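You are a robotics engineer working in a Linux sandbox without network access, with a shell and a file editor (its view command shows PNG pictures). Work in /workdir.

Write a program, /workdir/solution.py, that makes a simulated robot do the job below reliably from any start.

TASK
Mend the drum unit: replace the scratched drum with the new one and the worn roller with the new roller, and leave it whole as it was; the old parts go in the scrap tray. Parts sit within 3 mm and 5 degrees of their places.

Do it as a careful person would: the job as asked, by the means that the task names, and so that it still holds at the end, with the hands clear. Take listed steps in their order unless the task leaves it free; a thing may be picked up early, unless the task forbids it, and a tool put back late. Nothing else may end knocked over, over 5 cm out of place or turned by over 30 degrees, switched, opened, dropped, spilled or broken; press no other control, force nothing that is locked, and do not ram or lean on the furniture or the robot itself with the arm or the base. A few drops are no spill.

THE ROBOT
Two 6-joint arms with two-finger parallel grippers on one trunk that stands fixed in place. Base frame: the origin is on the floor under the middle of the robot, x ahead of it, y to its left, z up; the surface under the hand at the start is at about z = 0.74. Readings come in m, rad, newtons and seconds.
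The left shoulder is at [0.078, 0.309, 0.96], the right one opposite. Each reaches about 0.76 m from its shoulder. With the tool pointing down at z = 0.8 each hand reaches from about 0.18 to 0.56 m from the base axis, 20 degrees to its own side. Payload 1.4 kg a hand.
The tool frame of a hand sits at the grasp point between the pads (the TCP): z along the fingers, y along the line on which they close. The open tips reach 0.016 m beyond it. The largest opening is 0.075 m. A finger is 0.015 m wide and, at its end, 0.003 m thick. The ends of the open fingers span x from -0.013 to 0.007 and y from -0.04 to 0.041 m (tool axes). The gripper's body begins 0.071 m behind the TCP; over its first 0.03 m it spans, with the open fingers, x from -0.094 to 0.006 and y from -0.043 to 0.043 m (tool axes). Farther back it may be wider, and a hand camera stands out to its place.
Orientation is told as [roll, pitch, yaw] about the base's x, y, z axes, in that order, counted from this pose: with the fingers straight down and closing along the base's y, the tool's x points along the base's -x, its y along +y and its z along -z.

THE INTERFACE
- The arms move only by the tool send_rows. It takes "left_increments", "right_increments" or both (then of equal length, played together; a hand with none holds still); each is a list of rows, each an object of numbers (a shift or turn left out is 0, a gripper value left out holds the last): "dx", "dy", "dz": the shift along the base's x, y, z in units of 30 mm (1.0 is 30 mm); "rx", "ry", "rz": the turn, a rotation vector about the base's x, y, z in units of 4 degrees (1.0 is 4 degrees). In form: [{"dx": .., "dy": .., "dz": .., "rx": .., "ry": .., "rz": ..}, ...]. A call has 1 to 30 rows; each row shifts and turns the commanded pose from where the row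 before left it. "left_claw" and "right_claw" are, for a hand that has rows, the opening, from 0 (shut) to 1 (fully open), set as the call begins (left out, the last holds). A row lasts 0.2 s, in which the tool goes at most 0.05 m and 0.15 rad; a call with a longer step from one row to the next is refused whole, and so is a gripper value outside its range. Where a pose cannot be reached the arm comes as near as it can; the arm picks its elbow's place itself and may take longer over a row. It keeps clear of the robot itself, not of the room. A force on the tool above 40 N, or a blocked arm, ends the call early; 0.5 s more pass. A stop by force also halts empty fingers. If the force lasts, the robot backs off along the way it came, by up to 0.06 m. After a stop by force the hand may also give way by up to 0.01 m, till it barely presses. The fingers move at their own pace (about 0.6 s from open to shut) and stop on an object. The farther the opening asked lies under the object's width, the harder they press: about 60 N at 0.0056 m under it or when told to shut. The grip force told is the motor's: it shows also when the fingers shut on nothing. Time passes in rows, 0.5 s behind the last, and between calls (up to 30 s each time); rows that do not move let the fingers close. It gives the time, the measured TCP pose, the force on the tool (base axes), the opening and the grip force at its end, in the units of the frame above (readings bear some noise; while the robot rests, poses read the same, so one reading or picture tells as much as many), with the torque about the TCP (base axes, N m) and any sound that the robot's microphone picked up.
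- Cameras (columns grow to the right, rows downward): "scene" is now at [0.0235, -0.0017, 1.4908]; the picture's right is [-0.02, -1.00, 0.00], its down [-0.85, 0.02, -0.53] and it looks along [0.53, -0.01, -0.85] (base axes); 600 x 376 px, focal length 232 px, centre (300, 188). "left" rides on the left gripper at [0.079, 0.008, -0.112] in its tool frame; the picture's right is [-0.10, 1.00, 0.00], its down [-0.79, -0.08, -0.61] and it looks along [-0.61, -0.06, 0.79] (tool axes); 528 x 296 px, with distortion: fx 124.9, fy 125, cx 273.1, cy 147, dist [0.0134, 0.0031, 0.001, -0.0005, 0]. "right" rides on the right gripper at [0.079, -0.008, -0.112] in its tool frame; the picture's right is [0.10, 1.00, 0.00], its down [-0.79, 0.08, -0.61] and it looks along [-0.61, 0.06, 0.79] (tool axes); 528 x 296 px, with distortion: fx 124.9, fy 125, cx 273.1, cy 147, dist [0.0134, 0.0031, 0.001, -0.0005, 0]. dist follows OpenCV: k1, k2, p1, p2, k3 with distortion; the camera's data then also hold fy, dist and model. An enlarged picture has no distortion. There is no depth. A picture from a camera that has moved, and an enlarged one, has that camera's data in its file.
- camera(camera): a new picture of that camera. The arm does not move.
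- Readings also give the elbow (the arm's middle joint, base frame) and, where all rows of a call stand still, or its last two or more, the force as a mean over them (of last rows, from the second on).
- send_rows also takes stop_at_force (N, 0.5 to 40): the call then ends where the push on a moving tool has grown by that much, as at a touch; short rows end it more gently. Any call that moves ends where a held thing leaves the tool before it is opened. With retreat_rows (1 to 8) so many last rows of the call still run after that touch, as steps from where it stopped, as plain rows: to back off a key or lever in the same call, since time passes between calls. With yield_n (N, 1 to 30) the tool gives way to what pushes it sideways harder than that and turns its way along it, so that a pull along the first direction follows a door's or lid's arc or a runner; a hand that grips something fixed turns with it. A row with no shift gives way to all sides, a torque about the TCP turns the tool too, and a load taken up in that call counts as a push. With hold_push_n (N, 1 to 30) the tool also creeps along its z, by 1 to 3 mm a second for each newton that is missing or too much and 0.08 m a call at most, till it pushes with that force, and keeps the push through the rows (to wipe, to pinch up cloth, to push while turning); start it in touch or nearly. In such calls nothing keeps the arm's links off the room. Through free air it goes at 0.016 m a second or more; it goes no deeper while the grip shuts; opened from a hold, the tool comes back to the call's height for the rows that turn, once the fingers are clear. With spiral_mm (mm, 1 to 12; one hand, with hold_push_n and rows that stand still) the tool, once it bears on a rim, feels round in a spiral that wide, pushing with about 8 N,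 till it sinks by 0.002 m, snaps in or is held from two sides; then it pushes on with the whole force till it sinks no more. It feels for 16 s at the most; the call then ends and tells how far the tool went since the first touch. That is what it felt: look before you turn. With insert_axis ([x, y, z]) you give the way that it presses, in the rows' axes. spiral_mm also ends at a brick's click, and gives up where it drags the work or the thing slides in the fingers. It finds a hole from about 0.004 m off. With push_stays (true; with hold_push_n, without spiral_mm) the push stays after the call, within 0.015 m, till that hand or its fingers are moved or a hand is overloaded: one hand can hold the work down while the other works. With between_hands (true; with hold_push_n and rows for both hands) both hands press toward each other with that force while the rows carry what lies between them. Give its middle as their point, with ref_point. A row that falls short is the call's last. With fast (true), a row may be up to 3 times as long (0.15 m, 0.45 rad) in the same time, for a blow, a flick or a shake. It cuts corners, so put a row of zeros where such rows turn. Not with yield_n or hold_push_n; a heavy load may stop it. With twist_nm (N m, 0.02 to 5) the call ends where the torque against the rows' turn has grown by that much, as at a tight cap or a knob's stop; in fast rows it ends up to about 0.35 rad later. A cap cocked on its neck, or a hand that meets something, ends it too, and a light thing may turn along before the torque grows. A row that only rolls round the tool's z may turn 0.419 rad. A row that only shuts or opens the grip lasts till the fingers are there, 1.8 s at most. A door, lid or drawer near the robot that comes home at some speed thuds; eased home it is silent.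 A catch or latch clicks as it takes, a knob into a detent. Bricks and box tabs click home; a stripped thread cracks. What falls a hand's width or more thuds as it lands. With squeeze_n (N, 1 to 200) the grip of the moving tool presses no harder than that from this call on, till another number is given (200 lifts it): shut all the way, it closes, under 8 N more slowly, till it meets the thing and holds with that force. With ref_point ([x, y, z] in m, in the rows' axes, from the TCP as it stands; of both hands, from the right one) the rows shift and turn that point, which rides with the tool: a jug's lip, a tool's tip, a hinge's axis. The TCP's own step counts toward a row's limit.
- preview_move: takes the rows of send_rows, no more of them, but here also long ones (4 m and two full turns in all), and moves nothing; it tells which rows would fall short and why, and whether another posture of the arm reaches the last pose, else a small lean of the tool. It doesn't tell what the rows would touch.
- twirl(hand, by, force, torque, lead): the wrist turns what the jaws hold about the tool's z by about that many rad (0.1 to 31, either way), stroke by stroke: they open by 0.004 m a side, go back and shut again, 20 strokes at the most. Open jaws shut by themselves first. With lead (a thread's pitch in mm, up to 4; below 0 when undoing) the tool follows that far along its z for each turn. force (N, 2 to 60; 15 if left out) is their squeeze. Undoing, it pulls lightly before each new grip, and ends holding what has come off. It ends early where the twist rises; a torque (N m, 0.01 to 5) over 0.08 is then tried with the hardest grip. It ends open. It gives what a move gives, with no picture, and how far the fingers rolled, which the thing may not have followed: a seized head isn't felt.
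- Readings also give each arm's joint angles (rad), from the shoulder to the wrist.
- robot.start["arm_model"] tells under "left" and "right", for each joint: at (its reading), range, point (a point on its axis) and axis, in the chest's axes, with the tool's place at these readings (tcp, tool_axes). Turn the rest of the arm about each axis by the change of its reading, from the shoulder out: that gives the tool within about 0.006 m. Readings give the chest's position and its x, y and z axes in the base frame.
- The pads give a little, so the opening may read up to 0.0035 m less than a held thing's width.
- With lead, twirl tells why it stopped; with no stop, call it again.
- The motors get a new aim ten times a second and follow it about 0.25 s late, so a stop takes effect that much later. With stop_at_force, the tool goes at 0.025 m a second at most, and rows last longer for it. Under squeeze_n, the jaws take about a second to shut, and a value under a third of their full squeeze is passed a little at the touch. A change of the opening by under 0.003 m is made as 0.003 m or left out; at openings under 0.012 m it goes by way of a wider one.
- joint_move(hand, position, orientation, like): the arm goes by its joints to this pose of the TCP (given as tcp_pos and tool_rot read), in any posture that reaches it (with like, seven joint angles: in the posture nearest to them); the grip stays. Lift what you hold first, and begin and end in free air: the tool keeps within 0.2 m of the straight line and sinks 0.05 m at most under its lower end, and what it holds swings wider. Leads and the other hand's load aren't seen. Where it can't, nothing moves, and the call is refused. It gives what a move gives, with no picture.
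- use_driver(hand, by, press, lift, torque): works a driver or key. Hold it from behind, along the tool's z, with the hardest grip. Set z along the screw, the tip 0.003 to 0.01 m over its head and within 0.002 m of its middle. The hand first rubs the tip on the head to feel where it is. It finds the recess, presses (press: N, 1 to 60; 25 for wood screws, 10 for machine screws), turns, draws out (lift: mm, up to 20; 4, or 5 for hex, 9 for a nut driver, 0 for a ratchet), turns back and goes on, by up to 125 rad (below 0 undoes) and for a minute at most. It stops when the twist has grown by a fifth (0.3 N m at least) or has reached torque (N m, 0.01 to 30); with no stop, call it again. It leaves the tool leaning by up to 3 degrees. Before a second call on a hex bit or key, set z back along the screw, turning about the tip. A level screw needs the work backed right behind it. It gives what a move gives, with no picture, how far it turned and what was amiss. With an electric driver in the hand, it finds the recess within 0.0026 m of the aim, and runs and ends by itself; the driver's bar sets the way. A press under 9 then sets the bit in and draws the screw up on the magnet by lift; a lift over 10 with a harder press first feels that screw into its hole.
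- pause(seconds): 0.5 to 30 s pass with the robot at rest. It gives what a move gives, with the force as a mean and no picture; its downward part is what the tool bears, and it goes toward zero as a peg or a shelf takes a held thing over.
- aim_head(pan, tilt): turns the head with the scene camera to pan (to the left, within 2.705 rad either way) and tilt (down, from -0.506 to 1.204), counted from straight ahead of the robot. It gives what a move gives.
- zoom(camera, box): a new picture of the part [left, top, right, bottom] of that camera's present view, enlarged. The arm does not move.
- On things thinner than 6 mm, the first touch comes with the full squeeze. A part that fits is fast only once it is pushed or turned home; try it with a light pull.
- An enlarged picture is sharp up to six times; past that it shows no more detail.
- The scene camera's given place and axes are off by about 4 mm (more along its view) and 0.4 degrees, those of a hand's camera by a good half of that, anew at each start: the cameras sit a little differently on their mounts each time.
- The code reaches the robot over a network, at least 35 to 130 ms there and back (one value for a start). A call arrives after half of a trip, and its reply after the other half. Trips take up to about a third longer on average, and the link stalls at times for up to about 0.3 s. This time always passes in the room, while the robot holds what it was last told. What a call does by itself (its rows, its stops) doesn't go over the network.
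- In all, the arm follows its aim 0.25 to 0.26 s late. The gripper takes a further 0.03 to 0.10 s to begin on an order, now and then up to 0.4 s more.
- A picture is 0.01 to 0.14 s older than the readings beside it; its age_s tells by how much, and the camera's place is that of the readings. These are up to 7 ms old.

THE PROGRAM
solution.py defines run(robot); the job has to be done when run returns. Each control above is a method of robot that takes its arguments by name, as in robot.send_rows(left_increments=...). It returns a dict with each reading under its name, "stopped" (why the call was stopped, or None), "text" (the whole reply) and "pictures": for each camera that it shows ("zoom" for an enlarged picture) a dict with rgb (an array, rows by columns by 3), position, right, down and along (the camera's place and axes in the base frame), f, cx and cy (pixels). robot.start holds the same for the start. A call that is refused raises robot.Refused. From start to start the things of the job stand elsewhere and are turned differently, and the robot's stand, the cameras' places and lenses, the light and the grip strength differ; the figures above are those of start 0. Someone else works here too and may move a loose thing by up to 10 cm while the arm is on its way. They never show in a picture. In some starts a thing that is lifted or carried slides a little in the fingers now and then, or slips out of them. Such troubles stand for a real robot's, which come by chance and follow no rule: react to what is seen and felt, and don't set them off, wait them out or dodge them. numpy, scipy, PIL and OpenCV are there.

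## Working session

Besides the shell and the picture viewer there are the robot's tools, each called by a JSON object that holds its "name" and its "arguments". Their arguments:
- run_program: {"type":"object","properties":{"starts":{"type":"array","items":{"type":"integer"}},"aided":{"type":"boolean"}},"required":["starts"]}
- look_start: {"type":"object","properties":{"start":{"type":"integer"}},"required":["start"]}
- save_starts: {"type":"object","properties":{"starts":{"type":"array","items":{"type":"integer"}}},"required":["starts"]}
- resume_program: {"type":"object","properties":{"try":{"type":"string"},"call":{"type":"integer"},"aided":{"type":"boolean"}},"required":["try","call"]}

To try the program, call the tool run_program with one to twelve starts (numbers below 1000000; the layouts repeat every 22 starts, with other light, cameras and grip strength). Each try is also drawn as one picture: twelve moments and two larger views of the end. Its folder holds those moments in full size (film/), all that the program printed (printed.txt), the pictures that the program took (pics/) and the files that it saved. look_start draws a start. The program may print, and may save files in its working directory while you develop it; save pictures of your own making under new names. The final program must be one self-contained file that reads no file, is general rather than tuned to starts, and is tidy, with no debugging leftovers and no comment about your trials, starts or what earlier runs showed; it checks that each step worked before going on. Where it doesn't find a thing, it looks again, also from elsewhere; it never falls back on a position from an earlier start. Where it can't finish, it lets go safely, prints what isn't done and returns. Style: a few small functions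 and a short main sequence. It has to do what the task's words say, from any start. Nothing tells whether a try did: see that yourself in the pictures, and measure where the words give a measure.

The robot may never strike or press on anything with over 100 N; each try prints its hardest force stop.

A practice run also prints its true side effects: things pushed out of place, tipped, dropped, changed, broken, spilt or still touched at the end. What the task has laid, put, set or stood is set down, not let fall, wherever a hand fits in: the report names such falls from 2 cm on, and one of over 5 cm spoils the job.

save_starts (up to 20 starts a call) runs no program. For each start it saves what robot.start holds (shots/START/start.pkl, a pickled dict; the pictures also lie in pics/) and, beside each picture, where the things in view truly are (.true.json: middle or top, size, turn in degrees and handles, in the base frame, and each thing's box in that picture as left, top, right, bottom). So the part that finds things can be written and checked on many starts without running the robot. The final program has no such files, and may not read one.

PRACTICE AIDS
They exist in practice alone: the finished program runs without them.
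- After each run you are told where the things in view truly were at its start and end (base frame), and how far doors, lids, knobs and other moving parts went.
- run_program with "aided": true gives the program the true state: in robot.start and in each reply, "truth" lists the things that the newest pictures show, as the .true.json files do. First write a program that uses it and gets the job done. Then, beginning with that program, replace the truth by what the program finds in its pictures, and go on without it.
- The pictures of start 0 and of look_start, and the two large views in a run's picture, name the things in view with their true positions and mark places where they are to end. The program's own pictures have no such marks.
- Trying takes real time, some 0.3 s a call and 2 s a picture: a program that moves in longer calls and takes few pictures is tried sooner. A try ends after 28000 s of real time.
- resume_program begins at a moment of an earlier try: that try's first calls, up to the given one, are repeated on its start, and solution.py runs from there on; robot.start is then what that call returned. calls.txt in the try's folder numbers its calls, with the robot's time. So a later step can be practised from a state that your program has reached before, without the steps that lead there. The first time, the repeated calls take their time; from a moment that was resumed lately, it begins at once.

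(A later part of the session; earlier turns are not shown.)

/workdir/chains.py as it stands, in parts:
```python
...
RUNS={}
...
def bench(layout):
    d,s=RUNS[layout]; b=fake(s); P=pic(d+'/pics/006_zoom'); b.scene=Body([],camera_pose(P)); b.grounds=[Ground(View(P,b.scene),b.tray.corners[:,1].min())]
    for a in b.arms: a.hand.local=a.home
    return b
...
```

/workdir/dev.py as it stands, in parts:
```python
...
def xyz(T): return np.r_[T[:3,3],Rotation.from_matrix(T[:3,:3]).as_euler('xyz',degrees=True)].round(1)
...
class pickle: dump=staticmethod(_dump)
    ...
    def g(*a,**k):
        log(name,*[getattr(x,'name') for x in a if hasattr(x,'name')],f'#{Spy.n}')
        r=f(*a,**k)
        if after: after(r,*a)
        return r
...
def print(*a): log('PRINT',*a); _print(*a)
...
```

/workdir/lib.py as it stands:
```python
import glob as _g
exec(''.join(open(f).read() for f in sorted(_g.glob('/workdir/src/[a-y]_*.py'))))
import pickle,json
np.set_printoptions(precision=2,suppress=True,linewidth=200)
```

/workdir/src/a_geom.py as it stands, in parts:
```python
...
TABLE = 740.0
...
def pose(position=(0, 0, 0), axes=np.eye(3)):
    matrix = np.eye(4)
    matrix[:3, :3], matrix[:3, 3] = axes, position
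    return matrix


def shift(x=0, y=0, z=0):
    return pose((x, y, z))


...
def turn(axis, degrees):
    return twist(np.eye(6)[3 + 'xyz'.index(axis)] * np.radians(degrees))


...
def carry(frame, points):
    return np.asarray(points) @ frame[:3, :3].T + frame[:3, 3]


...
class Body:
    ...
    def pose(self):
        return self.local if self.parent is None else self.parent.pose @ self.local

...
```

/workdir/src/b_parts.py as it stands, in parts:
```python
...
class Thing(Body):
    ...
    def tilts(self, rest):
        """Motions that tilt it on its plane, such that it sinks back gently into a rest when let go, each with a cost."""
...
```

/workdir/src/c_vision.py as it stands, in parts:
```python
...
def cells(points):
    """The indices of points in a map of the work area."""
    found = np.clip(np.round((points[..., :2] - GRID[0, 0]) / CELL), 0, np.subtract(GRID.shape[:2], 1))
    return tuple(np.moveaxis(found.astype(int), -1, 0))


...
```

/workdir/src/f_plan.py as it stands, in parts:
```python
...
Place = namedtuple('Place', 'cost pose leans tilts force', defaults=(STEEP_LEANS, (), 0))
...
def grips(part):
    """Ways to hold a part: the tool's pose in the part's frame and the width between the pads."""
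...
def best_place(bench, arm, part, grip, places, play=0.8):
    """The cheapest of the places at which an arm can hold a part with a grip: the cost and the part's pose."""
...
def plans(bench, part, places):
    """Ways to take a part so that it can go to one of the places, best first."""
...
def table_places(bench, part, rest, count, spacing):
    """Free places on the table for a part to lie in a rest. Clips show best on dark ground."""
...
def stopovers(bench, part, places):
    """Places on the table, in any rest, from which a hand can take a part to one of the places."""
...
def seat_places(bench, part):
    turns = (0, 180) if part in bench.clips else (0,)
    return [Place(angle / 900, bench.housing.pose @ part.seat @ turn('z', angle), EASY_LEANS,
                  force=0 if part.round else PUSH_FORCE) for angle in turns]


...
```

```bash
cd /workdir && cat src/g_job.py src/z_main.py; cat chains.py; cat build.py; cat exp_t.py; cat lg.sh
```

```text
# ---------------------------------------------------------------- moves

CRUISE = TABLE + 92
GENTLE, FIRM = 22, 200


def carrier(bench, part):
    return next((arm for arm in bench.arms if arm.load is part), None)


def fly(arm, target, gap=None):
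    """Go up, over everything on the table and down to a pose, with whatever the hand carries."""
    load = np.vstack([HAND_SKIN, *([carry(arm.load.local, arm.load.skin)] if arm.load else [])])
    rise, drop = (max(CRUISE - carry(frame, load)[:, 2].min(), 0) for frame in (arm.pose, target))
    if rise > 3:
        arm.step([0, 0, rise])
    arm.travel(shift(z=drop) @ target, load, gap=gap)
    if norm(arm.way(shift(z=drop) @ target)[:3]) > 30:
        raise Trouble('the arm was held up')
    arm.settle(target, 4)


def withdraw(arm):
    """Take an arm straight up and out of the head's view."""
    arm.ease()
    if norm(arm.way(arm.home)[:3]) > 30:
        arm.step([0, 0, max(CRUISE + 30 - arm.pose[2, 3], 1)], pace=12)
        arm.travel(arm.home)


def look_round(bench, thing):
    """Look for a thing with the hands' cameras: where it should be, then to either side. Tells if it was found."""
    x, y = thing.pose[:2, 3]
    for aside in (0, 150, -150):
        arm, frame = vantage(bench, np.clip(x, 280, 640), np.clip(y + aside, -400, 500))
        fly(arm, frame, 75)
        if bench.housing.known:
            bench.look(arm, bench.housing)
        found = bench.search(thing, arm)
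        withdraw(arm)
        if found:
            bench.watch(thing)
            return True
    return False


def find(bench, thing):
    """Find a thing where it was last seen or else anywhere."""
    if not (thing.known and bench.watch(thing) or bench.search(thing) or look_round(bench, thing)):
        raise Missing(f'the {thing.name} is not to be seen')


def locate(bench, part):
    """Find a part where it was left, in its seat or anywhere; one that has strayed is also seen from close by."""
    if not (bench.lies(part) or bench.seated(part)):
        part.lose()
        if not bench.search(part) | look_round(bench, part):
            raise Missing(f'the {part.name} is not to be seen')


def close_in(bench, arm, thing, local, gap, rise=14):
    """Bring the hand to a pose that is given in a thing's frame, looking on the way."""
    fly(arm, shift(z=HOVER) @ thing.pose @ local, gap)
    if not bench.look(arm, thing):
        if not thing.rides(bench.housing):
            thing.lose()
        raise Trouble(f'the {thing.name} is not where it was')
    for _ in range(4):
        arm.settle(shift(z=rise) @ thing.pose @ local, 1.5)
        if not bench.look(arm, thing, (thing.pose @ local @ shift(z=16))[:3, 3]):
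            raise Trouble(f'the {thing.name} is lost from sight')
        error = arm.way(shift(z=rise) @ thing.pose @ local)
        if norm(error[:2]) < 3 and norm(error[3:]) < 0.03:
            break
    arm.settle(shift(z=4) @ thing.pose @ local, pace=8)
    arm.go(thing.pose @ local, pace=3)


def hold_down(bench, arm, hold):
    bench.tried[kind(arm, hold)] += 0.3
    close_in(bench, arm, bench.housing, hold, 0, rise=35)
    arm.snapped = False
    arm.press(HOLD_FORCE)
    if arm.force() < HOLD_FORCE - 8:
        raise Trouble('the finger found no hold on the housing')


def grasp(arm, part, width):
    """Close the fingers on a part, higher up if they meet what it sits on. A gentle grip lets a push fit slide out."""
    for _ in range(3):
        arm.grip(0, squeeze_n=FIRM if part.round else GENTLE)
        excess = arm.gap + 1 - width
        if abs(excess) < 2.5:
            return
        arm.grip(width + 12)
        if excess < 0:
            break
        arm.step([0, 0, 3], after=[STILL])
    raise Trouble(f'the grip missed the {part.name}')


def take(bench, arm, part, grip):
    """Grip a part and lift it clear."""
    close_in(bench, arm, part, grip.frame, grip.width + 12)
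    grasp(arm, part, grip.width)
    parent, local = part.parent, part.local
    lift = part.entry + 14 if parent else 20
    arm.hold(part)
    part.fast = part.askew = False
    arm.step([0, 0, lift], pace=3, after=[STILL] * 2)
    if arm.force() < -7:
        arm.step([0, 0, -lift], pace=3)
        release(arm)
        part.parent, part.local = parent, local
        raise Trouble(f'the {part.name} is stuck')
    if not part.round:
        arm.grip(0, squeeze_n=FIRM)


def pick_up(bench, part, places):
    """Take a part so that it can go to one of the places; the other hand holds the housing against a pull."""
    options = plans(bench, part, places)
    snapped = options and part.parent is bench.housing and not part.round
    plan, hold = plan_with_hold(bench, part, options) if snapped else (next(iter(options), None), None)
    if plan is None:
        return False
    bench.tried[kind(plan.arm, plan.grip.frame)] += 0.5
    part.local = part.local @ inv(part.pose) @ plan.stance
    if hold:
        hold_down(bench, hold.arm, hold.frame)
    take(bench, plan.arm, part, plan.grip)
    if hold:
        withdraw(hold.arm)
    return True


def release(arm):
    arm.load.attach(None)
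    arm.load = None
    arm.grip(arm.gap + 11)
    arm.step([0, 0, 35], pace=8)


def set_down(bench, arm, part, place, ground=None):
    """Lower a part till it rests on the table, or on another ground, and let go."""
    fly(arm, shift(z=45) @ place @ inv(part.local))
    if ground:
        local = inv(ground.pose) @ place
        if not bench.look(arm, ground):
            raise Trouble(f'the {ground.name} is not where it was')
        place = ground.pose @ local
        arm.settle(shift(z=45) @ place @ inv(part.local), 3)
    else:
        bench.inspect(arm)
    arm.settle(shift(z=6) @ place @ inv(part.local), 2, pace=10)
    arm.press(0)
    arm.ease()
    release(arm)
    if not part.round:
        rest = max(part.rests, key=lambda rest: rest[2, :3] @ place[2, :3])
        place = shift(z=TABLE) @ turn('z', heading(place @ inv(rest))) @ rest
    part.local = pose((*part.pose[:2, 3], place[2, 3]), place[:3, :3])


def lay_in_tray(bench, arm, part, place):
    set_down(bench, arm, part, place, bench.tray)


def line_up(bench, arm, part, seat, rise):
    """Hold a part over its seat, correcting till the camera sees it there."""
    focus = seat @ shift(-122 * part.round)
    for _ in range(6):
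        arm.settle(shift(z=rise) @ bench.housing.pose @ seat @ inv(part.local))
        detail = None if part is bench.guard else (shift(z=rise - 8) @ bench.housing.pose @ focus)[:3, 3]
        if not bench.look(arm, bench.housing, detail):
            raise Trouble('the housing is lost from sight')
        if (bench.misfit(part, shift(z=rise) @ seat) < (0.8, 1.5 if part.round else 0.8, 2.5)).all():
            return


def sink(bench, arm, part, seat, rise):
    """Lower a part into the housing; if it does not follow, lift it out again. Tells if it followed."""
    arm.go(shift(z=rise) @ bench.housing.pose @ seat @ inv(part.local), pace=3)
    bench.look(arm, bench.housing)
    followed = bench.misfit(part, shift(z=rise) @ seat)[2] < 7.8
    if not followed:
        arm.step([0, 0, part.entry + 10 - rise], pace=4)
        bench.look(arm, bench.housing)
    return followed


def insert(bench, arm, part, place):
    """Put a part into the housing, push it home if it snaps, and let go."""
    seat = inv(bench.housing.pose) @ place
    fly(arm, shift(z=part.entry + 25) @ place @ inv(part.local))
    if not bench.look(arm, bench.housing):
        raise Trouble('the housing is not where it was')
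    for _ in range(3):
        line_up(bench, arm, part, seat, part.entry + 5)
        arm.snapped = False
        if all(sink(bench, arm, part, seat, rise) for rise in ((part.entry - 14, 0) if part.round else (0,))):
            break
    else:
        raise Trouble(f'the {part.name} catches on the housing')
    if not part.round:
        arm.press(PUSH_FORCE)
        arm.ease(rest=8)
    release(arm)
    part.parent, part.local, part.fast = bench.housing, seat, arm.snapped


# ---------------------------------------------------------------- the job

def is_parked(bench, part):
    return part.parent is None and part.height() < 3 and part.gap_to([bench.housing, bench.tray]) > 8


def is_scrapped(bench, part):
    return (abs(carry(inv(bench.tray.pose), part.corners)) < (152, 57, 52)).all()


def is_mounted(bench, part):
    return part.parent is bench.housing and (part.round or part.fast)


Goal = namedtuple('Goal', 'words places leave reached')
PARK = Goal('set aside', parking_places, set_down, is_parked)
SCRAP = Goal('in the scrap tray', tray_places, lay_in_tray, is_scrapped)
MOUNT = Goal('fitted', seat_places, insert, is_mounted)


def advance(bench, part, goal):
    """Take a part to its goal or, if no hand can do that in one go, to a place on the table that is a step nearer."""
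    bench.map_ground()
    places, leave = goal.places(bench, part), goal.leave
    for _ in range(4):
        if carrier(bench, part) or pick_up(bench, part, places):
            arm = carrier(bench, part)
            _, stance = best_place(bench, arm, part, Grip(inv(part.local), arm.gap - 2), places, play=-1)
            if stance is not None:
                return leave(bench, arm, part, stance)
        places, leave = stopovers(bench, part, places), set_down
    raise Missing(f'no way to move the {part.name} is found')


def take_stock(bench, part, goal):
    """See where a part and the things that it goes between are now; a dropped part may hide the housing."""
    if not (bench.watch(bench.housing) or part.known):
        locate(bench, part)
    for thing in (bench.housing, bench.tray) if goal is SCRAP else (bench.housing,):
        find(bench, thing)
    if not carrier(bench, part):
        locate(bench, part)


def bring(bench, part, goal):
    """Work on a part till it is seen at its goal."""
    bench.tried.clear()
    misses = 0
    for attempts_left in range(14, -1, -1):
        try:
            for arm in sorted(bench.arms, key=lambda arm: arm.touch is not None):
                withdraw(arm)
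            take_stock(bench, part, goal)
            if not carrier(bench, part) and goal.reached(bench, part):
                return True
            if attempts_left:
                advance(bench, part, goal)
        except (Trouble, bench.robot.Refused) as trouble:
            print(f'{part.name}: {trouble}')
            misses += isinstance(trouble, Missing)
            if misses == 3:
                break
    return False


def survey(bench):
    """Move the arms out of the view, find the things and set up the hands' cameras."""
    for arm in bench.arms:
        arm.travel(arm.home, gap=75)
    bench.robot.aim_head(pan=0.05, tilt=1.05)
    bench.scene = Body([], camera_pose(bench.robot.camera(camera='scene')['pictures']['scene']))
    find(bench, bench.housing)
    bench.scene_doubt = np.zeros(6)
    for thing in (bench.tray, bench.new_drum, bench.new_roller):
        find(bench, thing)
    for arm in bench.arms:
        for y in (60, 160, 260):
            arm.travel(shift(270, bench.housing.pose[1, 3] + y * arm.side, CRUISE + 25) @ DOWN)
            if bench.align_camera(arm):
                break
        withdraw(arm)
    bench.map_ground()


def job_steps(bench):
    """Each part with its goal, in order; the last steps look over what still shows of the work."""
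    fasteners, old_parts = (*bench.clips, bench.guard), (bench.old_drum, bench.worn_roller)
    stages = ((fasteners[::-1], PARK), (old_parts, SCRAP), ((bench.new_roller, bench.new_drum, *fasteners), MOUNT),
              (old_parts, SCRAP), (bench.clips, MOUNT))
    return [(part, goal) for parts, goal in stages for part in parts]


def let_go(bench):
    """Set down what a hand still holds and take both hands away."""
    for arm in bench.arms:
        if arm.load:
            bring(bench, arm.load, PARK)
    for arm in sorted(bench.arms, key=lambda arm: arm.touch is not None):
        withdraw(arm)


def run(robot):
    bench = Bench(robot)
    steps = job_steps(bench)
    undone = list(steps)
    try:
        survey(bench)
        for part, goal in steps:
            if bring(bench, part, goal):
                undone.remove((part, goal))
            elif goal is not SCRAP or part.parent is bench.housing:
                break
            let_go(bench)
    except (Trouble, robot.Refused) as trouble:
        print(trouble)
    let_go(bench)
    for part, goal in dict.fromkeys(undone):
        print(f'Not done: the {part.name} is not {goal.words}.')
    if not undone:
        print('The drum unit is mended.')
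from off import *
import sys,re,warnings; warnings.simplefilter('ignore')
from gchain import setup
RUNS={}
for d in sorted(glob.glob('runs/029*')+glob.glob('runs/03[2-9]*')+glob.glob('runs/04*')):
    s=int(d.split('start')[1])
    if s<26 and glob.glob(d+'/pics/006_zoom.png'): RUNS[s%22]=(d,s)
def bench(layout):
    d,s=RUNS[layout]; b=fake(s); P=pic(d+'/pics/006_zoom'); b.scene=Body([],camera_pose(P)); b.grounds=[Ground(View(P,b.scene),b.tray.corners[:,1].min())]
    for a in b.arms: a.hand.local=a.home
    return b
def chain(b,part,rng):
    out=''
    for move in range(7):
        places=seat_places(b,part)
        for depth in range(4):
            P=plans(b,part,places)
            if P: break
            places=stopovers(b,part,places)
        else: return out+' FAIL'
        p=P[0]; _,st=best_place(b,p.arm,part,p.grip,places,play=-1)
        lean=lambda T:np.degrees(np.arctan2(*-(T@p.grip.frame)[2,::2]))
        out+=' %s%d>%d'%(p.arm.name[0],lean(p.stance),lean(st))
        if depth==0: return out+' ok'
        k=int(np.argmax([r[2,:3]@st[2,:3] for r in part.rests])); rest=part.rests[k]; out+='(%d)'%k
        part.local=shift(*(st@inv(rest))[:2,3]+rng.normal(0,3,2),TABLE)@turn('z',heading(st@inv(rest))+rng.normal(0,2))@rest
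    return out+' LONG'
if __name__=='__main__':
  rng=np.random.default_rng(int(sys.argv[3])); t0=time.time(); tally=Counter()
  for layout in list(RUNS)[int(sys.argv[3])%2::2][:int(sys.argv[2])]:
    b=bench(layout); part=b.guard if sys.argv[1]=='g' else b.clips[rng.integers(2)]
    b.guard.known=sys.argv[1]=='g'; part.parent=None; g=b.grounds[0]
    for k,rest in enumerate(part.rests):
        while True:
            part.local=shift(*b.housing.pose[:2,3]+rng.uniform(-180,180,2),TABLE)@turn('z',rng.uniform(0,360))@rest
            if g.room[cells(carry(part.pose,part.skin))].min()>(1 if part is b.guard else 10) and part.pose[0,3]<585: break
        at=xyz(part.pose)[:2].astype(int); t=time.time(); r=chain(b,part,rng); tally[k,r.split()[-1]]+=1; print(layout,k,at,r,'%.0fs'%(time.time()-t),flush=True)
  print(sorted(tally.items()))
import sys,pickle
# usage: build.py [final] | build.py dev exp.py
import glob,os
mods=sorted(glob.glob('src/[a-y]_*.py'))
src=''.join(open(f).read() for f in mods)
if sys.argv[1]=='final':
    src+=open('src/z_main.py').read()
else:
    arm={s:pickle.load(open(f'shots/{s}/start.pkl','rb'))['arm_model'] for s in [0]}
    if os.path.exists('src/z_main.py'): src+=open('src/z_main.py').read()
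    src+='\nARM=%r\n'%arm[0]+open('dev.py').read()+''.join(open(f).read() for f in sys.argv[2:])
open('solution.py','w').write(src)

# rehearsal of drops: the fingers are opened on the way (development only)
_rng=None; _plan=None; _left=[None]; _count=[0]
_send=Arm.send; _hold=Arm.hold
def hold(arm,part):
    global _rng,_plan
    if _rng is None:
        _rng=np.random.default_rng(int(abs(arm.robot.start['left_tcp_pos'][0])*1e5)+SEED); _plan=PLAN(_rng); log('DROPS',_plan)
    _count[0]+=1; key=(part.name,'out' if part.parent else 'in'); _left[0]=None
    if key in _plan: _plan.remove(key); _left[0]=_rng.uniform(20,190)
    _hold(arm,part)
def send(arm,steps,gap=None,**o):
    if arm.load and _left[0] is not None and gap is None:
        for i,s in enumerate(steps):
            _left[0]-=norm(s[:3])
            if _left[0]<0:
                _left[0]=None; _send(arm,steps[:i+1],**o); log('DROP',arm.load.name,xyz(arm.load.pose))
                for g in (min((arm.gap+10)/75,1),0): arm.robot.send_rows(**{arm.name+'_increments':as_rows([STILL]),arm.name+'_claw':g})
                return _send(arm,steps[i+1:] or [STILL],**o)
    return _send(arm,steps,gap,**o)
Arm.send=send; Arm.hold=hold
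SEED=1
def PLAN(r):
    keys=[('guard','out'),('guard','in'),('clip','out'),('clip','in'),('clip','out'),('scratched drum','out'),('worn roller','out'),('new roller','in'),('new drum','in')]
    return [keys[i] for i in r.choice(len(keys),3,replace=False)]
#!/bin/bash
# usage: lg.sh run [from-pattern] 
f=$(ls -d runs/$1*/ | head -1)log.txt
grep -v '^    #' $f | grep -v guess | sed 's/  */ /g; s/-0\. /0 /g; s/\. / /g' | cut -c1-210
```

```bash
cd /workdir && cat dev.py; ls; ls tries 2>/dev/null | tail -30
```

```text
import pickle, time, traceback, sys
np.set_printoptions(precision=1,suppress=True,linewidth=200)
_log=open('log.txt','w')
def log(*a):
    _log.write(' '.join(str(x) for x in a)+'\n'); _log.flush()
def show(d): return np.r_[d[:3],np.degrees(d[3:])].round(1)
def xyz(T): return np.r_[T[:3,3],Rotation.from_matrix(T[:3,:3]).as_euler('xyz',degrees=True)].round(1)
class Spy:
    n=0; truth=None; last=None
    def __init__(s,r): s.r=r; s.start=r.start; s.Refused=r.Refused
    def __getattr__(s,name):
        f=getattr(s.r,name)
        def call(**kw):
            r=f(**kw); Spy.n+=1
            if r.get('truth'): Spy.truth=r['truth']
            if name=='send_rows':
                for h in('left','right'):
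                    if h+'_increments' not in kw: continue
                    extra=[l[:200] for l in r['text'].split('\n') if not l.startswith(('left_','right_','chest','head','clock','left joints','right joints'))]
                    log(f'    #{Spy.n}',h[0],'t',r['clock'],'p',(np.array(r[h+'_tcp_pos'])*1000).round(1),np.degrees(r[h+'_tool_rot']).round(1),'F',np.array(r[h+'_wrist_force']),'g',round(r[h+'_finger_gap']*1000,1),round(r[h+'_finger_force']),extra or '')
            return r
        return call
def tr(*names):
    if Spy.truth is None: return
    t=Spy.truth['things'] if isinstance(Spy.truth,dict) else Spy.truth
    log('   truth',[(x['name'],x['centre'],x['yaw'],x['tilt']) for x in t if any(n in x['name'] for n in names) and 'centre' in x])
def draw(view,subjects,others,scale=1,gamma=0.6,dots=True):
    im=cv2.resize((255*(view.rgb/255.)**gamma).astype(np.uint8),None,fx=scale,fy=scale,interpolation=cv2.INTER_CUBIC)
    P,N,C,_=outline(view,subjects,others)
    if dots and len(P):
        sc=view.focal/np.median(P[:,2]); o,st=find_edges(view,view.pixels(P),N,C,max(3,round(1.5*sc)))
        for q,a,b in zip(view.pixels(P),o,st): cv2.circle(im,tuple(((q+0.5)*scale*16-8).astype(int)),int(8*scale**.7),(255,0,255) if b<=3 else (0,255,255) if abs(a)<max(1.5,0.7*sc) else (255,255,0) if a>0 else (0,0,255),-1,cv2.LINE_8,4)
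    return im[...,::-1].copy()
def _name(b): return getattr(b,'name','hand' if b.solids is PALM else 'cam' if not b.solids else 'tip')
def _err(b):
    if Spy.truth is None: return
    t=Spy.truth['things'] if isinstance(Spy.truth,dict) else Spy.truth
    c=[x for x in t if _name(b) in x['name'] and 'centre' in x]
    if not c: return
    C=np.vstack([s.corners for s in b.solids]); m=carry(b.pose,(C.min(0)+C.max(0))/2); x=min(c,key=lambda x:norm(np.array(x['centre'])*1000-m))
    return np.r_[m-np.array(x['centre'])*1000,(heading(b.pose)-x['yaw']+45)%90-45]
_fit=fit; _k=[0]
def fit(views,subjects,others,doubts,reaches=REACHES):
    _k[0]+=1; before={b:b.local for b in doubts}; guess=sys._getframe(1).f_code.co_name=='sight'
    if guess: return _fit(views,subjects,others,doubts,reaches)
    small=[{k:v for k,v in vars(w).items() if k not in('image','edges')} for w in views]
    if not guess: pickle.dump((small,subjects,others,doubts,reaches),open(f'f{_k[0]:03}.pkl','wb'))
    M=_fit(views,subjects,others,doubts,reaches)
    sh=lambda b:{'housing':'H','scratched drum':'od','new drum':'nd','worn roller':'wr','new roller':'nr','scrap tray':'tray','guard':'G','clip':'c'}.get(_name(b),_name(b))
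    fm=lambda a:'['+' '.join(f'{x+0:g}' for x in np.round(a,1)+0.)+']'
    log(f'  f{_k[0]:03} #{Spy.n} v{len(views)}',' '.join(f'{sh(s)}{M[s]*100:.0f}' for s in subjects),'|',' '.join(f'{sh(b)}{fm(xyz(inv(before[b])@b.local))}' for b in doubts if np.any(doubts[b])),'| at',fm(xyz(subjects[0].pose)[[0,1,2,5]]),*[f'{sh(b)}-true{fm(e)}' for b in subjects if b in doubts for e in [_err(b)] if e is not None])
    ims=[draw(v,subjects,others) for v in views]; ims=[np.pad(i,((0,max(j.shape[0] for j in ims)-i.shape[0]),(0,0),(0,0))) for i in ims]; cv2.imwrite(f'f{_k[0]:03}.jpg',np.hstack(ims),[cv2.IMWRITE_JPEG_QUALITY,92])
    return M
class _P(pickle.Pickler):
    pass
def _dump(obj,f):
    small,subjects,others,doubts,reaches=obj; ids={}; out=[]
    def b(x):
        if x is None: return None
        if id(x) not in ids:
            ids[id(x)]=len(out); out.append(None)
            out[ids[id(x)]]=dict(name=_name(x),solids=[(s.corners,s.colour) for s in x.solids],local=x.local,parent=b(x.parent))
        return ids[id(x)]
    _pd(dict(views=[{**v,'camera':b(v['camera']),'rgb':cv2.imencode('.png',v['rgb'])[1]} for v in small],subjects=[b(x) for x in subjects],others=[b(x) for x in others],doubts={b(k):v for k,v in doubts.items()},reaches=reaches,bodies=out),f)
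_pd=pickle.dump
class pickle: dump=staticmethod(_dump)
def _wrap(name,after=None):
    f=globals()[name]
    def g(*a,**k):
        log(name,*[getattr(x,'name') for x in a if hasattr(x,'name')],f'#{Spy.n}')
        r=f(*a,**k)
        if after: after(r,*a)
        return r
    globals()[name]=g
for _n in('bring','hold_down','set_down','insert','line_up','release','sink','look_round','stopovers'): _wrap(_n)
PARK=PARK._replace(leave=set_down)
_wrap('take',lambda r,bench,arm,part,grip:log('   grip',xyz(grip.frame@DOWN),grip.width))
_misfit=Bench.misfit
def misfit(bench,part,seat):
    r=_misfit(bench,part,seat); log('   misfit',r,xyz(inv(seat)@inv(bench.housing.pose)@part.pose)); return r
Bench.misfit=misfit
_print=print
def print(*a): log('PRINT',*a); _print(*a)
_overview=Bench.overview
def _o(self,arm=None):
    view=_overview(self,arm); cv2.imwrite(f'over_{Spy.n}.jpg',view.rgb[...,::-1]); return view
Bench.overview=_o
_spots=Bench.spots
def _g(self,thing,arm):
    g=_spots(self,thing,arm); log('  search',thing.name,arm and arm.name,f'#{Spy.n}',np.round(g).astype(int).tolist()); tr(thing.name); return g
Bench.spots=_g
_best=Bench.best_sighting; _j=[0]
def _b(self,thing,arm,spot,heights):
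    t=time.time(); s,view=_best(self,thing,arm,spot,heights); _j[0]+=1; before=thing.local; thing.local=s.pose; g=self.group(thing)
    log(f'   s{_j[0]:03}',thing.name,np.round(spot),'ev %.0f m %.2f'%s[:2],'askew'*bool(s.askew),xyz(s.pose),'h %.0f'%thing.height(),'err',_err(thing),'%.0fs'%(time.time()-t))
    cv2.imwrite(f's{_j[0]:03}.jpg',draw(view,g,self.others(g))); thing.local=before
    if len(heights)>1 or self.grounds:
        with open(f's{_j[0]:03}.pkl','wb') as f: _dump(([{k:v for k,v in vars(view).items() if k not in('image','edges')}],[thing],self.others([thing]),{self.scene:spot},heights),f)
    return s,view
Bench.best_sighting=_b
_run=run
def run(robot):
    try: _run(Spy(robot))
    except Exception:
        log(traceback.format_exc()); _print(traceback.format_exc()[-200:])
__pycache__
ba.py
ba1.pkl
ba2.pkl
ba2.py
bak
build.py
chains.py
cl.py
cl2.py
cl3.py
cl4.py
cl_0.pkl
cl_1.pkl
dev.py
e.py
e1.py
ed.py
exp_c.py
exp_d.py
exp_k.py
exp_p.py
exp_r.py
exp_s.py
exp_t.py
exp_v.py
gchain.py
give.py
ha.txt
hb.txt
held.py
heldeval.py
heldset.pkl
heldset.py
hmove.py
lg.sh
lib.py
lib0.py
lib1.py
lib2.py
mk.py
model.py
off.py
old
pics
prev.py
prev2.py
prev3.py
prev4.py
prev5.py
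refit.py
regress.py
runs
shots
sighttest.py
snap2.py
snap3.py
snapstat.py
solution.py
src
start0
t.png
t1.py
t2.py
t3.py
t4.py
t5.py
t6.py
t7.py
t8.py
t9.py
tile.py
tr.py
trans.py
tv.py
v
vis.py
vw.py
```

```bash
cd /workdir && cat off.py gchain.py ed.py; ls runs | tail -40; cat trans.py
```

```text
from refit import *
import glob,time
def pic(f):
    d=json.load(open(f+'.json')); d['rgb']=cv2.imread(f+'.png')[...,::-1].copy(); return d
def truth(s):
    t=json.load(open(glob.glob(f'shots/{s}/pics/*scene.true.json')[0])); return t['things'] if isinstance(t,dict) else t
def fake(s):
    class R: start=pickle.load(open(f'shots/{s}/start.pkl','rb')); Refused=KeyError
    b=Bench(R); T={x['name']:x for x in truth(s)}
    at=lambda n,z,extra=0: shift(*np.array(T[n].get('centre') or T[n]['top'])[:2]*1000,z)@turn('z',T[n]['yaw']+extra)
    b.housing.local=at('drum housing',TABLE); b.tray.local=at('scrap',TABLE,90)
    b.new_drum.local=at('new drum',T['new drum']['centre'][2]*1000); b.new_roller.local=at('new roller',758)
    for x in [b.housing,b.tray,b.new_drum,b.new_roller]: x.known=True
    return b
from off import *
import os
def setup(run,start,over):
    b=fake(start); Z=[f[:-4] for f in sorted(glob.glob(run+'/pics/*_zoom.png'))]
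    P0=pic(Z[0]); f0=P0['f']; ov=[z for z in Z if abs(json.load(open(z+'.json'))['f']-f0)<3]
    P=pic(ov[over]); b.scene=Body([],camera_pose(P)); b.grounds=[Ground(View(P,b.scene),b.tray.corners[:,1].min())]
    for a in b.arms: a.readings=dict(a.readings); a.hand.local=a.home
    return b
if __name__=='__main__':
    b=setup('runs/040_start14',14,-1); b.housing.local=shift(460.4,-81,740)@turn('z',-118.3)
    for p in b.parts[3:]: p.known=False
    g=b.guard; g.parent=None; g.local=shift(338,391.7,787.3)@turn('z',76.7)@turn('x',90)
    print('taking',[(a.name,xyz(gr.frame@DOWN).tolist(),gr.width,round(c,1)) for a in b.arms for gr in grips(g) for c in [best_place(b,a,g,gr,[Place(0,g.pose)])[0]] if c<np.inf])
    places=seat_places(b,g)
    for k in range(3):
        t=time.time(); places=stopovers(b,g,places); print(k,len(places),Counter(int(np.argmax([r[2,:3]@p.pose[2,:3] for r in g.rests])) for p in places),len(plans(b,g,places)),time.time()-t)
        print('   ',[(xyz(p.pose)[[0,1,3,5]].astype(int).tolist()) for p in places if abs(p.pose[2,2])<0.5][:20])
    cv2.imwrite('t.png',np.clip(b.grounds[0].room*4,0,255).astype(np.uint8)[::-1,::-1])
def edit(p, pairs):
    s=open(p).read()
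    for a,b in pairs:
        if isinstance(a,tuple):
            i=s.index(a[0]); j=s.index(a[1],i) if a[1] else len(s); s=s[:i]+b+s[j:]
        else:
            assert s.count(a)==1,(p,a,s.count(a)); s=s.replace(a,b)
    open(p,'w').write(s)
029_start13
029_start14
029_start15
029_start8
029_start9
030_start11
031_start0
032_start12
032_start14
032_start3
032_start7
033_start22
033_start23
033_start24
033_start25
033_start26
033_start27
033_start28
033_start29
033_start30
033_start31
033_start32
034_start9
035_start16
036_start10
036_start11
036_start13
036_start17
036_start18
036_start19
036_start20
036_start21
037_start0
038_start11
038_start17
038_start18
039_start11
039_start17
040_start14
040_start18
from chains import *
b=bench(14); g=b.guard; arm=b.arms[0]
print(len(grips(g)))
for gr in grips(g):
    row=[]
    for k,rest in enumerate(g.rests):
        T=shift(400,300,TABLE)@rest@gr.frame; lean=np.degrees(np.arctan2(*-T[2,::2]))
        if abs(lean)<75 and abs(T[2,1])<0.7: row.append('%d:%d(z%.0f p%.0f)'%(k,lean,finger_skin(T,gr.width+12)[:,2].min()-TABLE,carry(T,PALM_SKIN)[:,2].min()-TABLE))
    if len(row)>1: print(gr.width,(gr.frame[:3,3]).round(),gr.frame[:3,2].round(2),gr.frame[:3,1].round(),*row)
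# lean range over the table
for x in (280,340,400,460,520):
  for y in (100,200,300,400):
    r=[]
    for yaw in range(-90,91,45):
        ok=[l for l in range(-70,75,5) if strain(arm,T:=shift(x,y,TABLE+15)@turn('z',yaw)@tip_pose(l,0),0)<np.inf and STAND.distance(arm.skin(T))>5 and arm.skin(T)[:,2].min()>TABLE+15]
        r.append('%4d..%-3d'%(min(ok),max(ok)) if ok else '    -    ')
    print(x,y,*r)
```

View /workdir/start0/pics/000_scene.png

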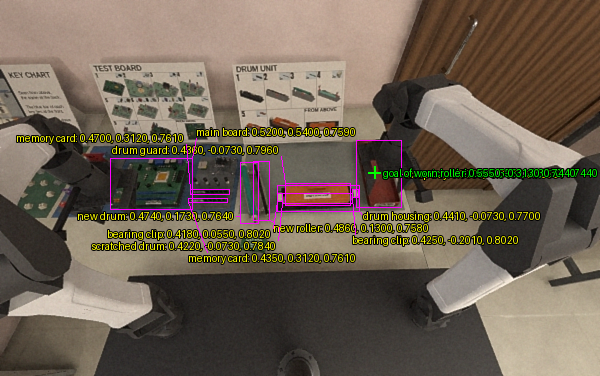

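```bash
cd /workdir && python3 build.py final && head -20 refit.py && time python3 trans.py
```

```text
from lib import *
import sys
_S=[drum_part('','moss').solids,drum_part('','teal').solids,roller_part('','grey').solids,roller_part('','rubber').solids]
def load(f):
    d=pickle.load(open(f,'rb')); B=[]
    known={'housing':HOUSING,'scrap tray':TRAY,'guard':GUARD,'clip':CLIP,'scratched drum':_S[0],'new drum':_S[1],'worn roller':_S[2],'new roller':_S[3]}
    for b in d['bodies']:
        x=Body(known.get(b['name']) or [Solid(*s) for s in b['solids']],b['local']); x.name=b['name']; B.append(x)
    for x,b in zip(B,d['bodies']): x.parent=None if b['parent'] is None else B[b['parent']]
    V=[View(dict(rgb=cv2.imdecode(v['rgb'],1),f=v['focal'],cx=v['centre'][0]+.5,cy=v['centre'][1]+.5),B[v['camera']]) for v in d['views']]
    return V,[B[i] for i in d['subjects']],[B[i] for i in d['others']],{B[k]:v for k,v in d['doubts'].items()},d['reaches']
def xyz(T): return np.r_[T[:3,3],Rotation.from_matrix(T[:3,:3]).as_euler('xyz',degrees=True)].round(1)
def draw(view,subjects,others,scale=1,gamma=0.6,dots=True):
    im=cv2.resize((255*(view.rgb/255.)**gamma).astype(np.uint8),None,fx=scale,fy=scale,interpolation=cv2.INTER_CUBIC)
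    P,N,C,_=outline(view,subjects,others)
    if dots and len(P):
        sc=view.focal/np.median(P[:,2]); o,st=find_edges(view,view.pixels(P),N,C,max(3,round(1.5*sc)))
        for q,a,b in zip(view.pixels(P),o,st): cv2.circle(im,tuple(((q+0.5)*scale*16-8).astype(int)),int(8*scale**.7),(255,0,255) if b<=3 else (0,255,255) if abs(a)<max(1.5,0.7*sc) else (255,255,0) if a>0 else (0,0,255),-1,cv2.LINE_8,4)
    return im[...,::-1].copy()
if __name__=='__main__':
126
60 [ 0. 12.  9.] [-0.   -0.77 -0.64] [-1.  0.  0.] 0:-50(z25 p9) 1:40(z43 p76)
60 [ 0.  9. 10.] [-0.   -0.57 -0.82] [-1.  0.  0.] 0:-35(z28 p39) 1:55(z41 p33)
60 [ 0.  8. 10.] [-0.   -0.5  -0.87] [-1.  0.  0.] 0:-29(z28 p49) 1:60(z41 p19)
60 [ 0.  7. 11.] [-0.   -0.42 -0.91] [-1.  0.  0.] 0:-25(z28 p59) 1:65(z41 p5)
60 [ 0.  6. 11.] [-0.   -0.34 -0.94] [-1.  0.  0.] 0:-20(z28 p69) 1:70(z41 p-8)
60 [-0. -3. 13.] [ 0.    0.34 -0.94] [-1.  0.  0.] 0:20(z29 p101) 3:-70(z-34 p-49)
60 [-0. -4. 13.] [ 0.    0.42 -0.91] [-1.  0.  0.] 0:25(z29 p98) 3:-65(z-24 p-40)
60 [-0. -6. 13.] [ 0.    0.5  -0.87] [-1.  0.  0.] 0:29(z29 p88) 3:-60(z-14 p-30)
60 [-0. -7. 13.] [ 0.    0.57 -0.82] [-1.  0.  0.] 0:35(z29 p75) 3:-55(z-4 p-20)
60 [-0. -9. 12.] [ 0.    0.64 -0.77] [-1.  0.  0.] 0:40(z29 p62) 3:-50(z7 p-10)
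60 [ -0. -12.   9.] [ 0.    0.77 -0.64] [ 1. -0.  0.] 0:-50(z25 p9) 3:40(z11 p44)
60 [-0. -9. 10.] [ 0.    0.57 -0.82] [ 1. -0.  0.] 0:-35(z28 p39) 3:55(z9 p1)
60 [-0. -8. 10.] [ 0.    0.5  -0.87] [ 1. -0.  0.] 0:-29(z28 p49) 3:60(z9 p-13)
60 [-0. -7. 11.] [ 0.    0.42 -0.91] [ 1. -0.  0.] 0:-25(z28 p59) 3:65(z9 p-27)
60 [-0. -6. 11.] [ 0.    0.34 -0.94] [ 1. -0.  0.] 0:-20(z28 p69) 3:70(z9 p-40)
60 [ 0.  3. 13.] [-0.   -0.34 -0.94] [ 1. -0.  0.] 0:20(z29 p101) 1:-70(z-2 p-17)
60 [ 0.  4. 13.] [-0.   -0.42 -0.91] [ 1. -0.  0.] 0:25(z29 p98) 1:-65(z7 p-8)
60 [ 0.  6. 13.] [-0.   -0.5  -0.87] [ 1. -0.  0.] 0:29(z29 p88) 1:-60(z18 p2)
60 [ 0.  7. 13.] [-0.   -0.57 -0.82] [ 1. -0.  0.] 0:35(z29 p75) 1:-55(z28 p12)
60 [ 0.  9. 12.] [-0.   -0.64 -0.77] [ 1. -0.  0.] 0:40(z29 p62) 1:-50(z39 p22)
60 [ 0. 12.  2.] [-0. -1. -0.] [ 1. -0.  0.] 1:0(z43 p119) 2:-71(z-45 p-59)
19 [-80.  15. -43.] [-0.   -0.34  0.94] [-1.  0.  0.] 1:-70(z10 p-5) 2:1(z38 p114)
19 [-80.  17. -43.] [-0.   -0.42  0.91] [-1.  0.  0.] 1:-65(z20 p4) 2:6(z38 p113)
19 [-80.  18. -43.] [-0.   -0.5   0.87] [-1.  0.  0.] 1:-60(z30 p14) 2:11(z38 p112)
19 [-80.  20. -42.] [-0.   -0.57  0.82] [-1.  0.  0.] 1:-54(z41 p24) 2:16(z38 p110)
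19 [-80.  21. -42.] [-0.   -0.64  0.77] [-1.  0.  0.] 1:-49(z51 p35) 2:21(z38 p108)
19 [-80.   4. -40.] [0.   0.42 0.91] [-1.  0.  0.] 2:-43(z34 p27) 3:65(z-2 p-37)
19 [-80.   5. -41.] [0.   0.34 0.94] [-1.  0.  0.] 2:-38(z34 p37) 3:70(z-2 p-51)
19 [-80.   8. -43.] [0.   0.34 0.94] [ 1. -0.  0.] 2:38(z34 p71) 3:-70(z-45 p-60)
19 [-80.   6. -43.] [0.   0.42 0.91] [ 1. -0.  0.] 2:43(z34 p58) 3:-65(z-35 p-51)
19 [-80.   5. -43.] [0.   0.5  0.87] [ 1. -0.  0.] 2:48(z34 p44) 3:-60(z-25 p-41)
19 [-80.   3. -42.] [0.   0.57 0.82] [ 1. -0.  0.] 2:53(z34 p31) 3:-54(z-14 p-30)
19 [-80.   2. -42.] [0.   0.64 0.77] [ 1. -0.  0.] 2:58(z34 p17) 3:-49(z-4 p-20)
19 [-80.  20. -14.] [-0.   -0.57 -0.82] [ 1. -0.  0.] 0:35(z3 p49) 1:-55(z41 p24)
19 [-80.  25. -38.] [-0.   -0.77  0.64] [ 1. -0.  0.] 1:40(z56 p89) 2:-31(z37 p54)
19 [-80.  18. -41.] [-0.   -0.34  0.94] [ 1. -0.  0.] 1:70(z53 p4) 2:-1(z37 p110)
19 [ 80.  15. -43.] [-0.   -0.34  0.94] [-1.  0.  0.] 1:-70(z10 p-5) 2:1(z38 p114)
19 [ 80.  17. -43.] [-0.   -0.42  0.91] [-1.  0.  0.] 1:-65(z20 p4) 2:6(z38 p113)
19 [ 80.  18. -43.] [-0.   -0.5   0.87] [-1.  0.  0.] 1:-60(z30 p14) 2:11(z38 p112)
19 [ 80.  20. -42.] [-0.   -0.57  0.82] [-1.  0.  0.] 1:-54(z41 p24) 2:16(z38 p110)
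19 [ 80.  21. -42.] [-0.   -0.64  0.77] [-1.  0.  0.] 1:-49(z51 p35) 2:21(z38 p108)
19 [ 80.   4. -40.] [0.   0.42 0.91] [-1.  0.  0.] 2:-43(z34 p27) 3:65(z-2 p-37)
19 [ 80.   5. -41.] [0.   0.34 0.94] [-1.  0.  0.] 2:-38(z34 p37) 3:70(z-2 p-51)
19 [ 80.   8. -43.] [0.   0.34 0.94] [ 1. -0.  0.] 2:38(z34 p71) 3:-70(z-45 p-60)
19 [ 80.   6. -43.] [0.   0.42 0.91] [ 1. -0.  0.] 2:43(z34 p58) 3:-65(z-35 p-51)
19 [ 80.   5. -43.] [0.   0.5  0.87] [ 1. -0.  0.] 2:48(z34 p44) 3:-60(z-25 p-41)
19 [ 80.   3. -42.] [0.   0.57 0.82] [ 1. -0.  0.] 2:53(z34 p31) 3:-54(z-14 p-30)
19 [ 80.   2. -42.] [0.   0.64 0.77] [ 1. -0.  0.] 2:58(z34 p17) 3:-49(z-4 p-20)
19 [ 80.  20. -14.] [-0.   -0.57 -0.82] [ 1. -0.  0.] 0:35(z3 p49) 1:-55(z41 p24)
19 [ 80.  25. -38.] [-0.   -0.77  0.64] [ 1. -0.  0.] 1:40(z56 p89) 2:-31(z37 p54)
19 [ 80.  18. -41.] [-0.   -0.34  0.94] [ 1. -0.  0.] 1:70(z53 p4) 2:-1(z37 p110)
280 100  -35..50   -25..10   -35..5    -35..10   -35..-30
280 200  -35..50   -35..10   -35..5    -35..10   -35..5  
280 300  -35..35   -35..10   -35..5    -35..10   -35..35 
280 400  -35..5    -35..50   -35..5    -35..10   -35..50 
340 100  -30..50   -20..50   -25..25   -35..50   -35..-20
340 200  -35..50   -30..50   -30..25   -35..50   -35..15 
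340 300  -35..35   -35..50   -30..25   -35..50   -35..40 
340 400  -35..15   -35..50   -30..25   -30..50   -35..50 
400 100  -25..50   -10..50   -15..50   -35..50   -35..-10
400 200  -35..50   -20..50   -20..50   -35..50   -35..20 
400 300  -35..40   -30..50   -20..50   -30..50   -35..40 
400 400  -35..20   -35..50   -20..50   -20..50   -35..50 
460 100  -15..50    -5..50    -5..50   -20..50   -35..0  
460 200  -35..50   -10..50   -10..50   -20..50   -35..25 
460 300  -35..45   -15..50   -10..50   -15..50   -35..45 
460 400  -35..25   -20..50   -10..50   -10..50   -35..50 
520 100    5..50    10..50    10..50     5..50   -35..5  
520 200  -20..50     0..50     5..50    -5..50   -35..30 
520 300  -35..50    -5..50     0..50    -5..50   -35..50 
520 400  -35..30    -5..50     5..50     0..50   -20..50 
real	0m1.875s
user	0m1.937s
sys	0m0.083s
```

```bash
cd /workdir && cat > gdiag.py <<'E'
from chains import *
rng=np.random.default_rng(0)
for layout in list(RUNS)[::2][:5]:
    b=bench(layout); g=b.guard; g.parent=None; G=b.grounds[0]
    places=seat_places(b,g); levels=[]
    for k in range(3):
        t=time.time(); places=stopovers(b,g,places); levels.append(places)
        print(layout,'depth',k,len(places),Counter(int(np.argmax([r[2,:3]@p.pose[2,:3] for r in g.rests])) for p in places),'%.0fs'%(time.time()-t),flush=True)
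    print('  table places',[len(table_places(b,g,r,250,65)) for r in g.rests],'tilts',[[ (round(c,2),xyz(t)[3:].tolist()) for c,t in g.tilts(r)] for r in g.rests] if layout==list(RUNS)[0] else '')
    for k,rest in list(enumerate(g.rests))[1:]:
      for _ in range(3):
        while True:
            g.local=shift(*b.housing.pose[:2,3]+rng.uniform(-180,180,2),TABLE)@turn('z',rng.uniform(0,360))@rest
            if G.room[cells(carry(g.pose,g.skin))].min()>1 and g.pose[0,3]<585: break
        takes=[(a.name[0],gr.width,int(np.degrees(np.arctan2(*-(g.pose@gr.frame)[2,::2])))) for a in b.arms for gr in grips(g) if best_place(b,a,g,gr,[Place(0,g.pose)])[0]<np.inf]
        S={}
        for a,w,l in takes: S.setdefault((a,w),[]).append(l)
        print('   rest',k,xyz(g.pose@inv(rest))[[0,1,5]],{k:(min(v),max(v)) for k,v in S.items()},[len(plans(b,g,p)) for p in levels],flush=True)
E
time python3 gdiag.py
```

```text
10 depth 0 12 Counter({0: 12}) 2s
10 depth 1 20 Counter({0: 16, 1: 3, 3: 1}) 2s
10 depth 2 20 Counter({0: 16, 1: 3, 3: 1}) 2s
  table places [18, 30, 15, 32] tilts [[(1.15, [-30.0, 0.0, 0.0]), (0.9, [-20.0, 0.0, 0.0]), (0.62, [-9.0, 0.0, 0.0]), (0.62, [9.0, 0.0, 0.0]), (0.9, [20.0, 0.0, 0.0])], [(0.9, [-20.0, 0.0, 0.0]), (0.62, [-9.0, 0.0, 0.0])], [(0.9, [-20.0, 0.0, 0.0]), (0.62, [-9.0, 0.0, 0.0]), (0.62, [9.0, 0.0, 0.0]), (0.9, [20.0, 0.0, 0.0]), (1.15, [30.0, 0.0, 0.0])], [(0.62, [9.0, 0.0, 0.0]), (0.9, [20.0, 0.0, 0.0])]]
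   rest 1 [545.4 160.6  -6.5] {('l', 19): (40, 40)} [0, 0, 0]
   rest 1 [ 294.2  124.6 -116.4] {('r', 60): (0, 0), ('r', 19): (40, 40)} [0, 0, 0]
   rest 1 [297.1 -94.8  58. ] {('r', 60): (0, 0)} [0, 0, 0]
   rest 2 [538.9 142.8 143.5] {('l', 19): (-28, 38)} [0, 0, 0]
   rest 2 [ 319.1 -125.8   77.5] {('l', 19): (-1, 48), ('r', 19): (-31, 48)} [0, 0, 0]
   rest 2 [ 316.3 -110.4   91.8] {('l', 19): (-23, 23), ('r', 19): (-1, 28)} [0, 0, 0]
   rest 3 [299.5 122.6  72.7] {('r', 60): (0, 0)} [0, 0, 0]
   rest 3 [568.6 102.4 -38.9] {} [0, 0, 0]
   rest 3 [485.7 158.6 140.4] {('l', 60): (0, 40), ('r', 60): (40, 40)} [2, 2, 2]
12 depth 0 8 Counter({0: 8}) 2s
12 depth 1 25 Counter({0: 13, 1: 6, 3: 6}) 2s
12 depth 2 50 Counter({1: 21, 3: 16, 0: 13}) 3s
  table places [14, 37, 14, 36] tilts 
   rest 1 [576.6  90.3 -10.4] {('l', 19): (40, 40)} [0, 0, 1]
   rest 1 [558.6  54.  -49.6] {('r', 60): (40, 40)} [1, 1, 1]
   rest 1 [ 308.3 -152.5  -82.5] {('l', 60): (0, 0)} [0, 1, 1]
   rest 2 [522.6 108.3 -22.7] {('l', 19): (-38, 48)} [0, 0, 0]
   rest 2 [ 290.7 -118.2  -91.6] {('l', 19): (-23, 11), ('r', 19): (-38, 11)} [0, 0, 0]
   rest 2 [567.5  89.7 159. ] {('l', 19): (-31, 38), ('r', 19): (38, 38)} [0, 0, 2]
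   rest 3 [572.  104.2  15.2] {} [0, 0, 0]
   rest 3 [525.  145.2 -23.3] {('l', 60): (0, 0)} [0, 1, 1]
   rest 3 [520.5  85.8 -46.6] {} [0, 0, 0]
14 depth 0 6 Counter({0: 6}) 1s
14 depth 1 23 Counter({0: 17, 1: 6}) 2s
14 depth 2 26 Counter({0: 17, 1: 6, 3: 3}) 3s
  table places [19, 44, 15, 40] tilts 
   rest 1 [296.  -52.5 -71.1] {('l', 60): (0, 0)} [0, 0, 0]
   rest 1 [ 303.9 -141.6   79.4] {('r', 60): (0, 0)} [0, 0, 0]
   rest 1 [317.5 -33.8 -98.1] {} [0, 0, 0]
   rest 2 [ 279.3 -222.6   78.6] {('l', 19): (18, 18), ('r', 19): (-31, 18)} [0, 0, 0]
   rest 2 [292.6 -69.2 -86.8] {('l', 19): (-28, 11), ('r', 19): (-23, 11)} [0, 0, 0]
   rest 2 [ 296.5 -184.    66.6] {('l', 19): (13, 43), ('r', 19): (-31, 43)} [0, 0, 0]
   rest 3 [343.1  75.5  90.9] {} [0, 0, 0]
   rest 3 [298.2 -34.  -96.2] {('l', 60): (0, 0), ('r', 60): (0, 0)} [0, 0, 0]
   rest 3 [ 315.  -211.7  -80.4] {('r', 60): (0, 0)} [0, 0, 0]
8 depth 0 40 Counter({0: 40}) 2s
8 depth 1 129 Counter({0: 69, 1: 32, 3: 28}) 4s
8 depth 2 269 Counter({1: 86, 3: 74, 0: 69, 2: 40}) 7s
  table places [90, 123, 88, 127] tilts 
   rest 1 [ 321.3 -194.1 -127.5] {('r', 60): (0, 0)} [0, 1, 1]
   rest 1 [ 340.1 -244.1 -150.5] {('l', 60): (40, 55), ('r', 60): (-50, 55), ('r', 19): (-49, -49)} [5, 7, 7]
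   rest 1 [ 352.1 -249.7  -12.5] {('l', 19): (40, 40), ('r', 60): (-50, 55)} [3, 5, 5]
   rest 2 [327.  -31.1 119.4] {('l', 19): (-43, 53), ('r', 19): (-1, 53)} [0, 2, 52]
   rest 2 [ 371.2 -237.4  -32.6] {('l', 19): (38, 53), ('r', 19): (-38, 21)} [0, 3, 29]
   rest 2 [ 372.2 -163.4   86.3] {('l', 19): (13, 53), ('r', 19): (-1, 53)} [0, 0, 33]
   rest 3 [ 333.7 -194.2  101.9] {} [0, 0, 0]
   rest 3 [ 320.2 -105.9 -109.3] {('r', 60): (0, 0)} [0, 1, 1]
   rest 3 [394.9 -94.4 -68.8] {('r', 60): (0, 0)} [0, 1, 1]
3 depth 0 13 Counter({0: 13}) 2s
3 depth 1 34 Counter({0: 22, 1: 12}) 2s
3 depth 2 45 Counter({0: 28, 1: 12, 3: 5}) 3s
  table places [30, 58, 28, 56] tilts 
   rest 1 [293.6 -98.7 -71.4] {('l', 60): (0, 0)} [0, 0, 0]
   rest 1 [340.5 -99.8 -91.5] {} [0, 0, 0]
   rest 1 [593.4 -27.2 -58. ] {('r', 60): (40, 40)} [1, 1, 1]
   rest 2 [ 311.6 -128.5  -94.1] {('l', 19): (-13, 11), ('r', 19): (-23, 11)} [0, 0, 0]
   rest 2 [ 305.1  -98.  -100.5] {('l', 19): (-13, 11), ('r', 19): (-23, 11)} [0, 0, 0]
   rest 2 [295.8 -82.5  90.5] {('l', 19): (-23, 18), ('r', 19): (-1, 18)} [0, 0, 0]
   rest 3 [310.9 -44.5 111.4] {('l', 60): (0, 0)} [0, 0, 0]
   rest 3 [594.3 -39.7 111.6] {} [0, 0, 0]
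   rest 3 [ 552.5  -93.5 -108.4] {} [0, 0, 0]
real	0m55.577s
user	0m53.277s
sys	0m1.983s
```

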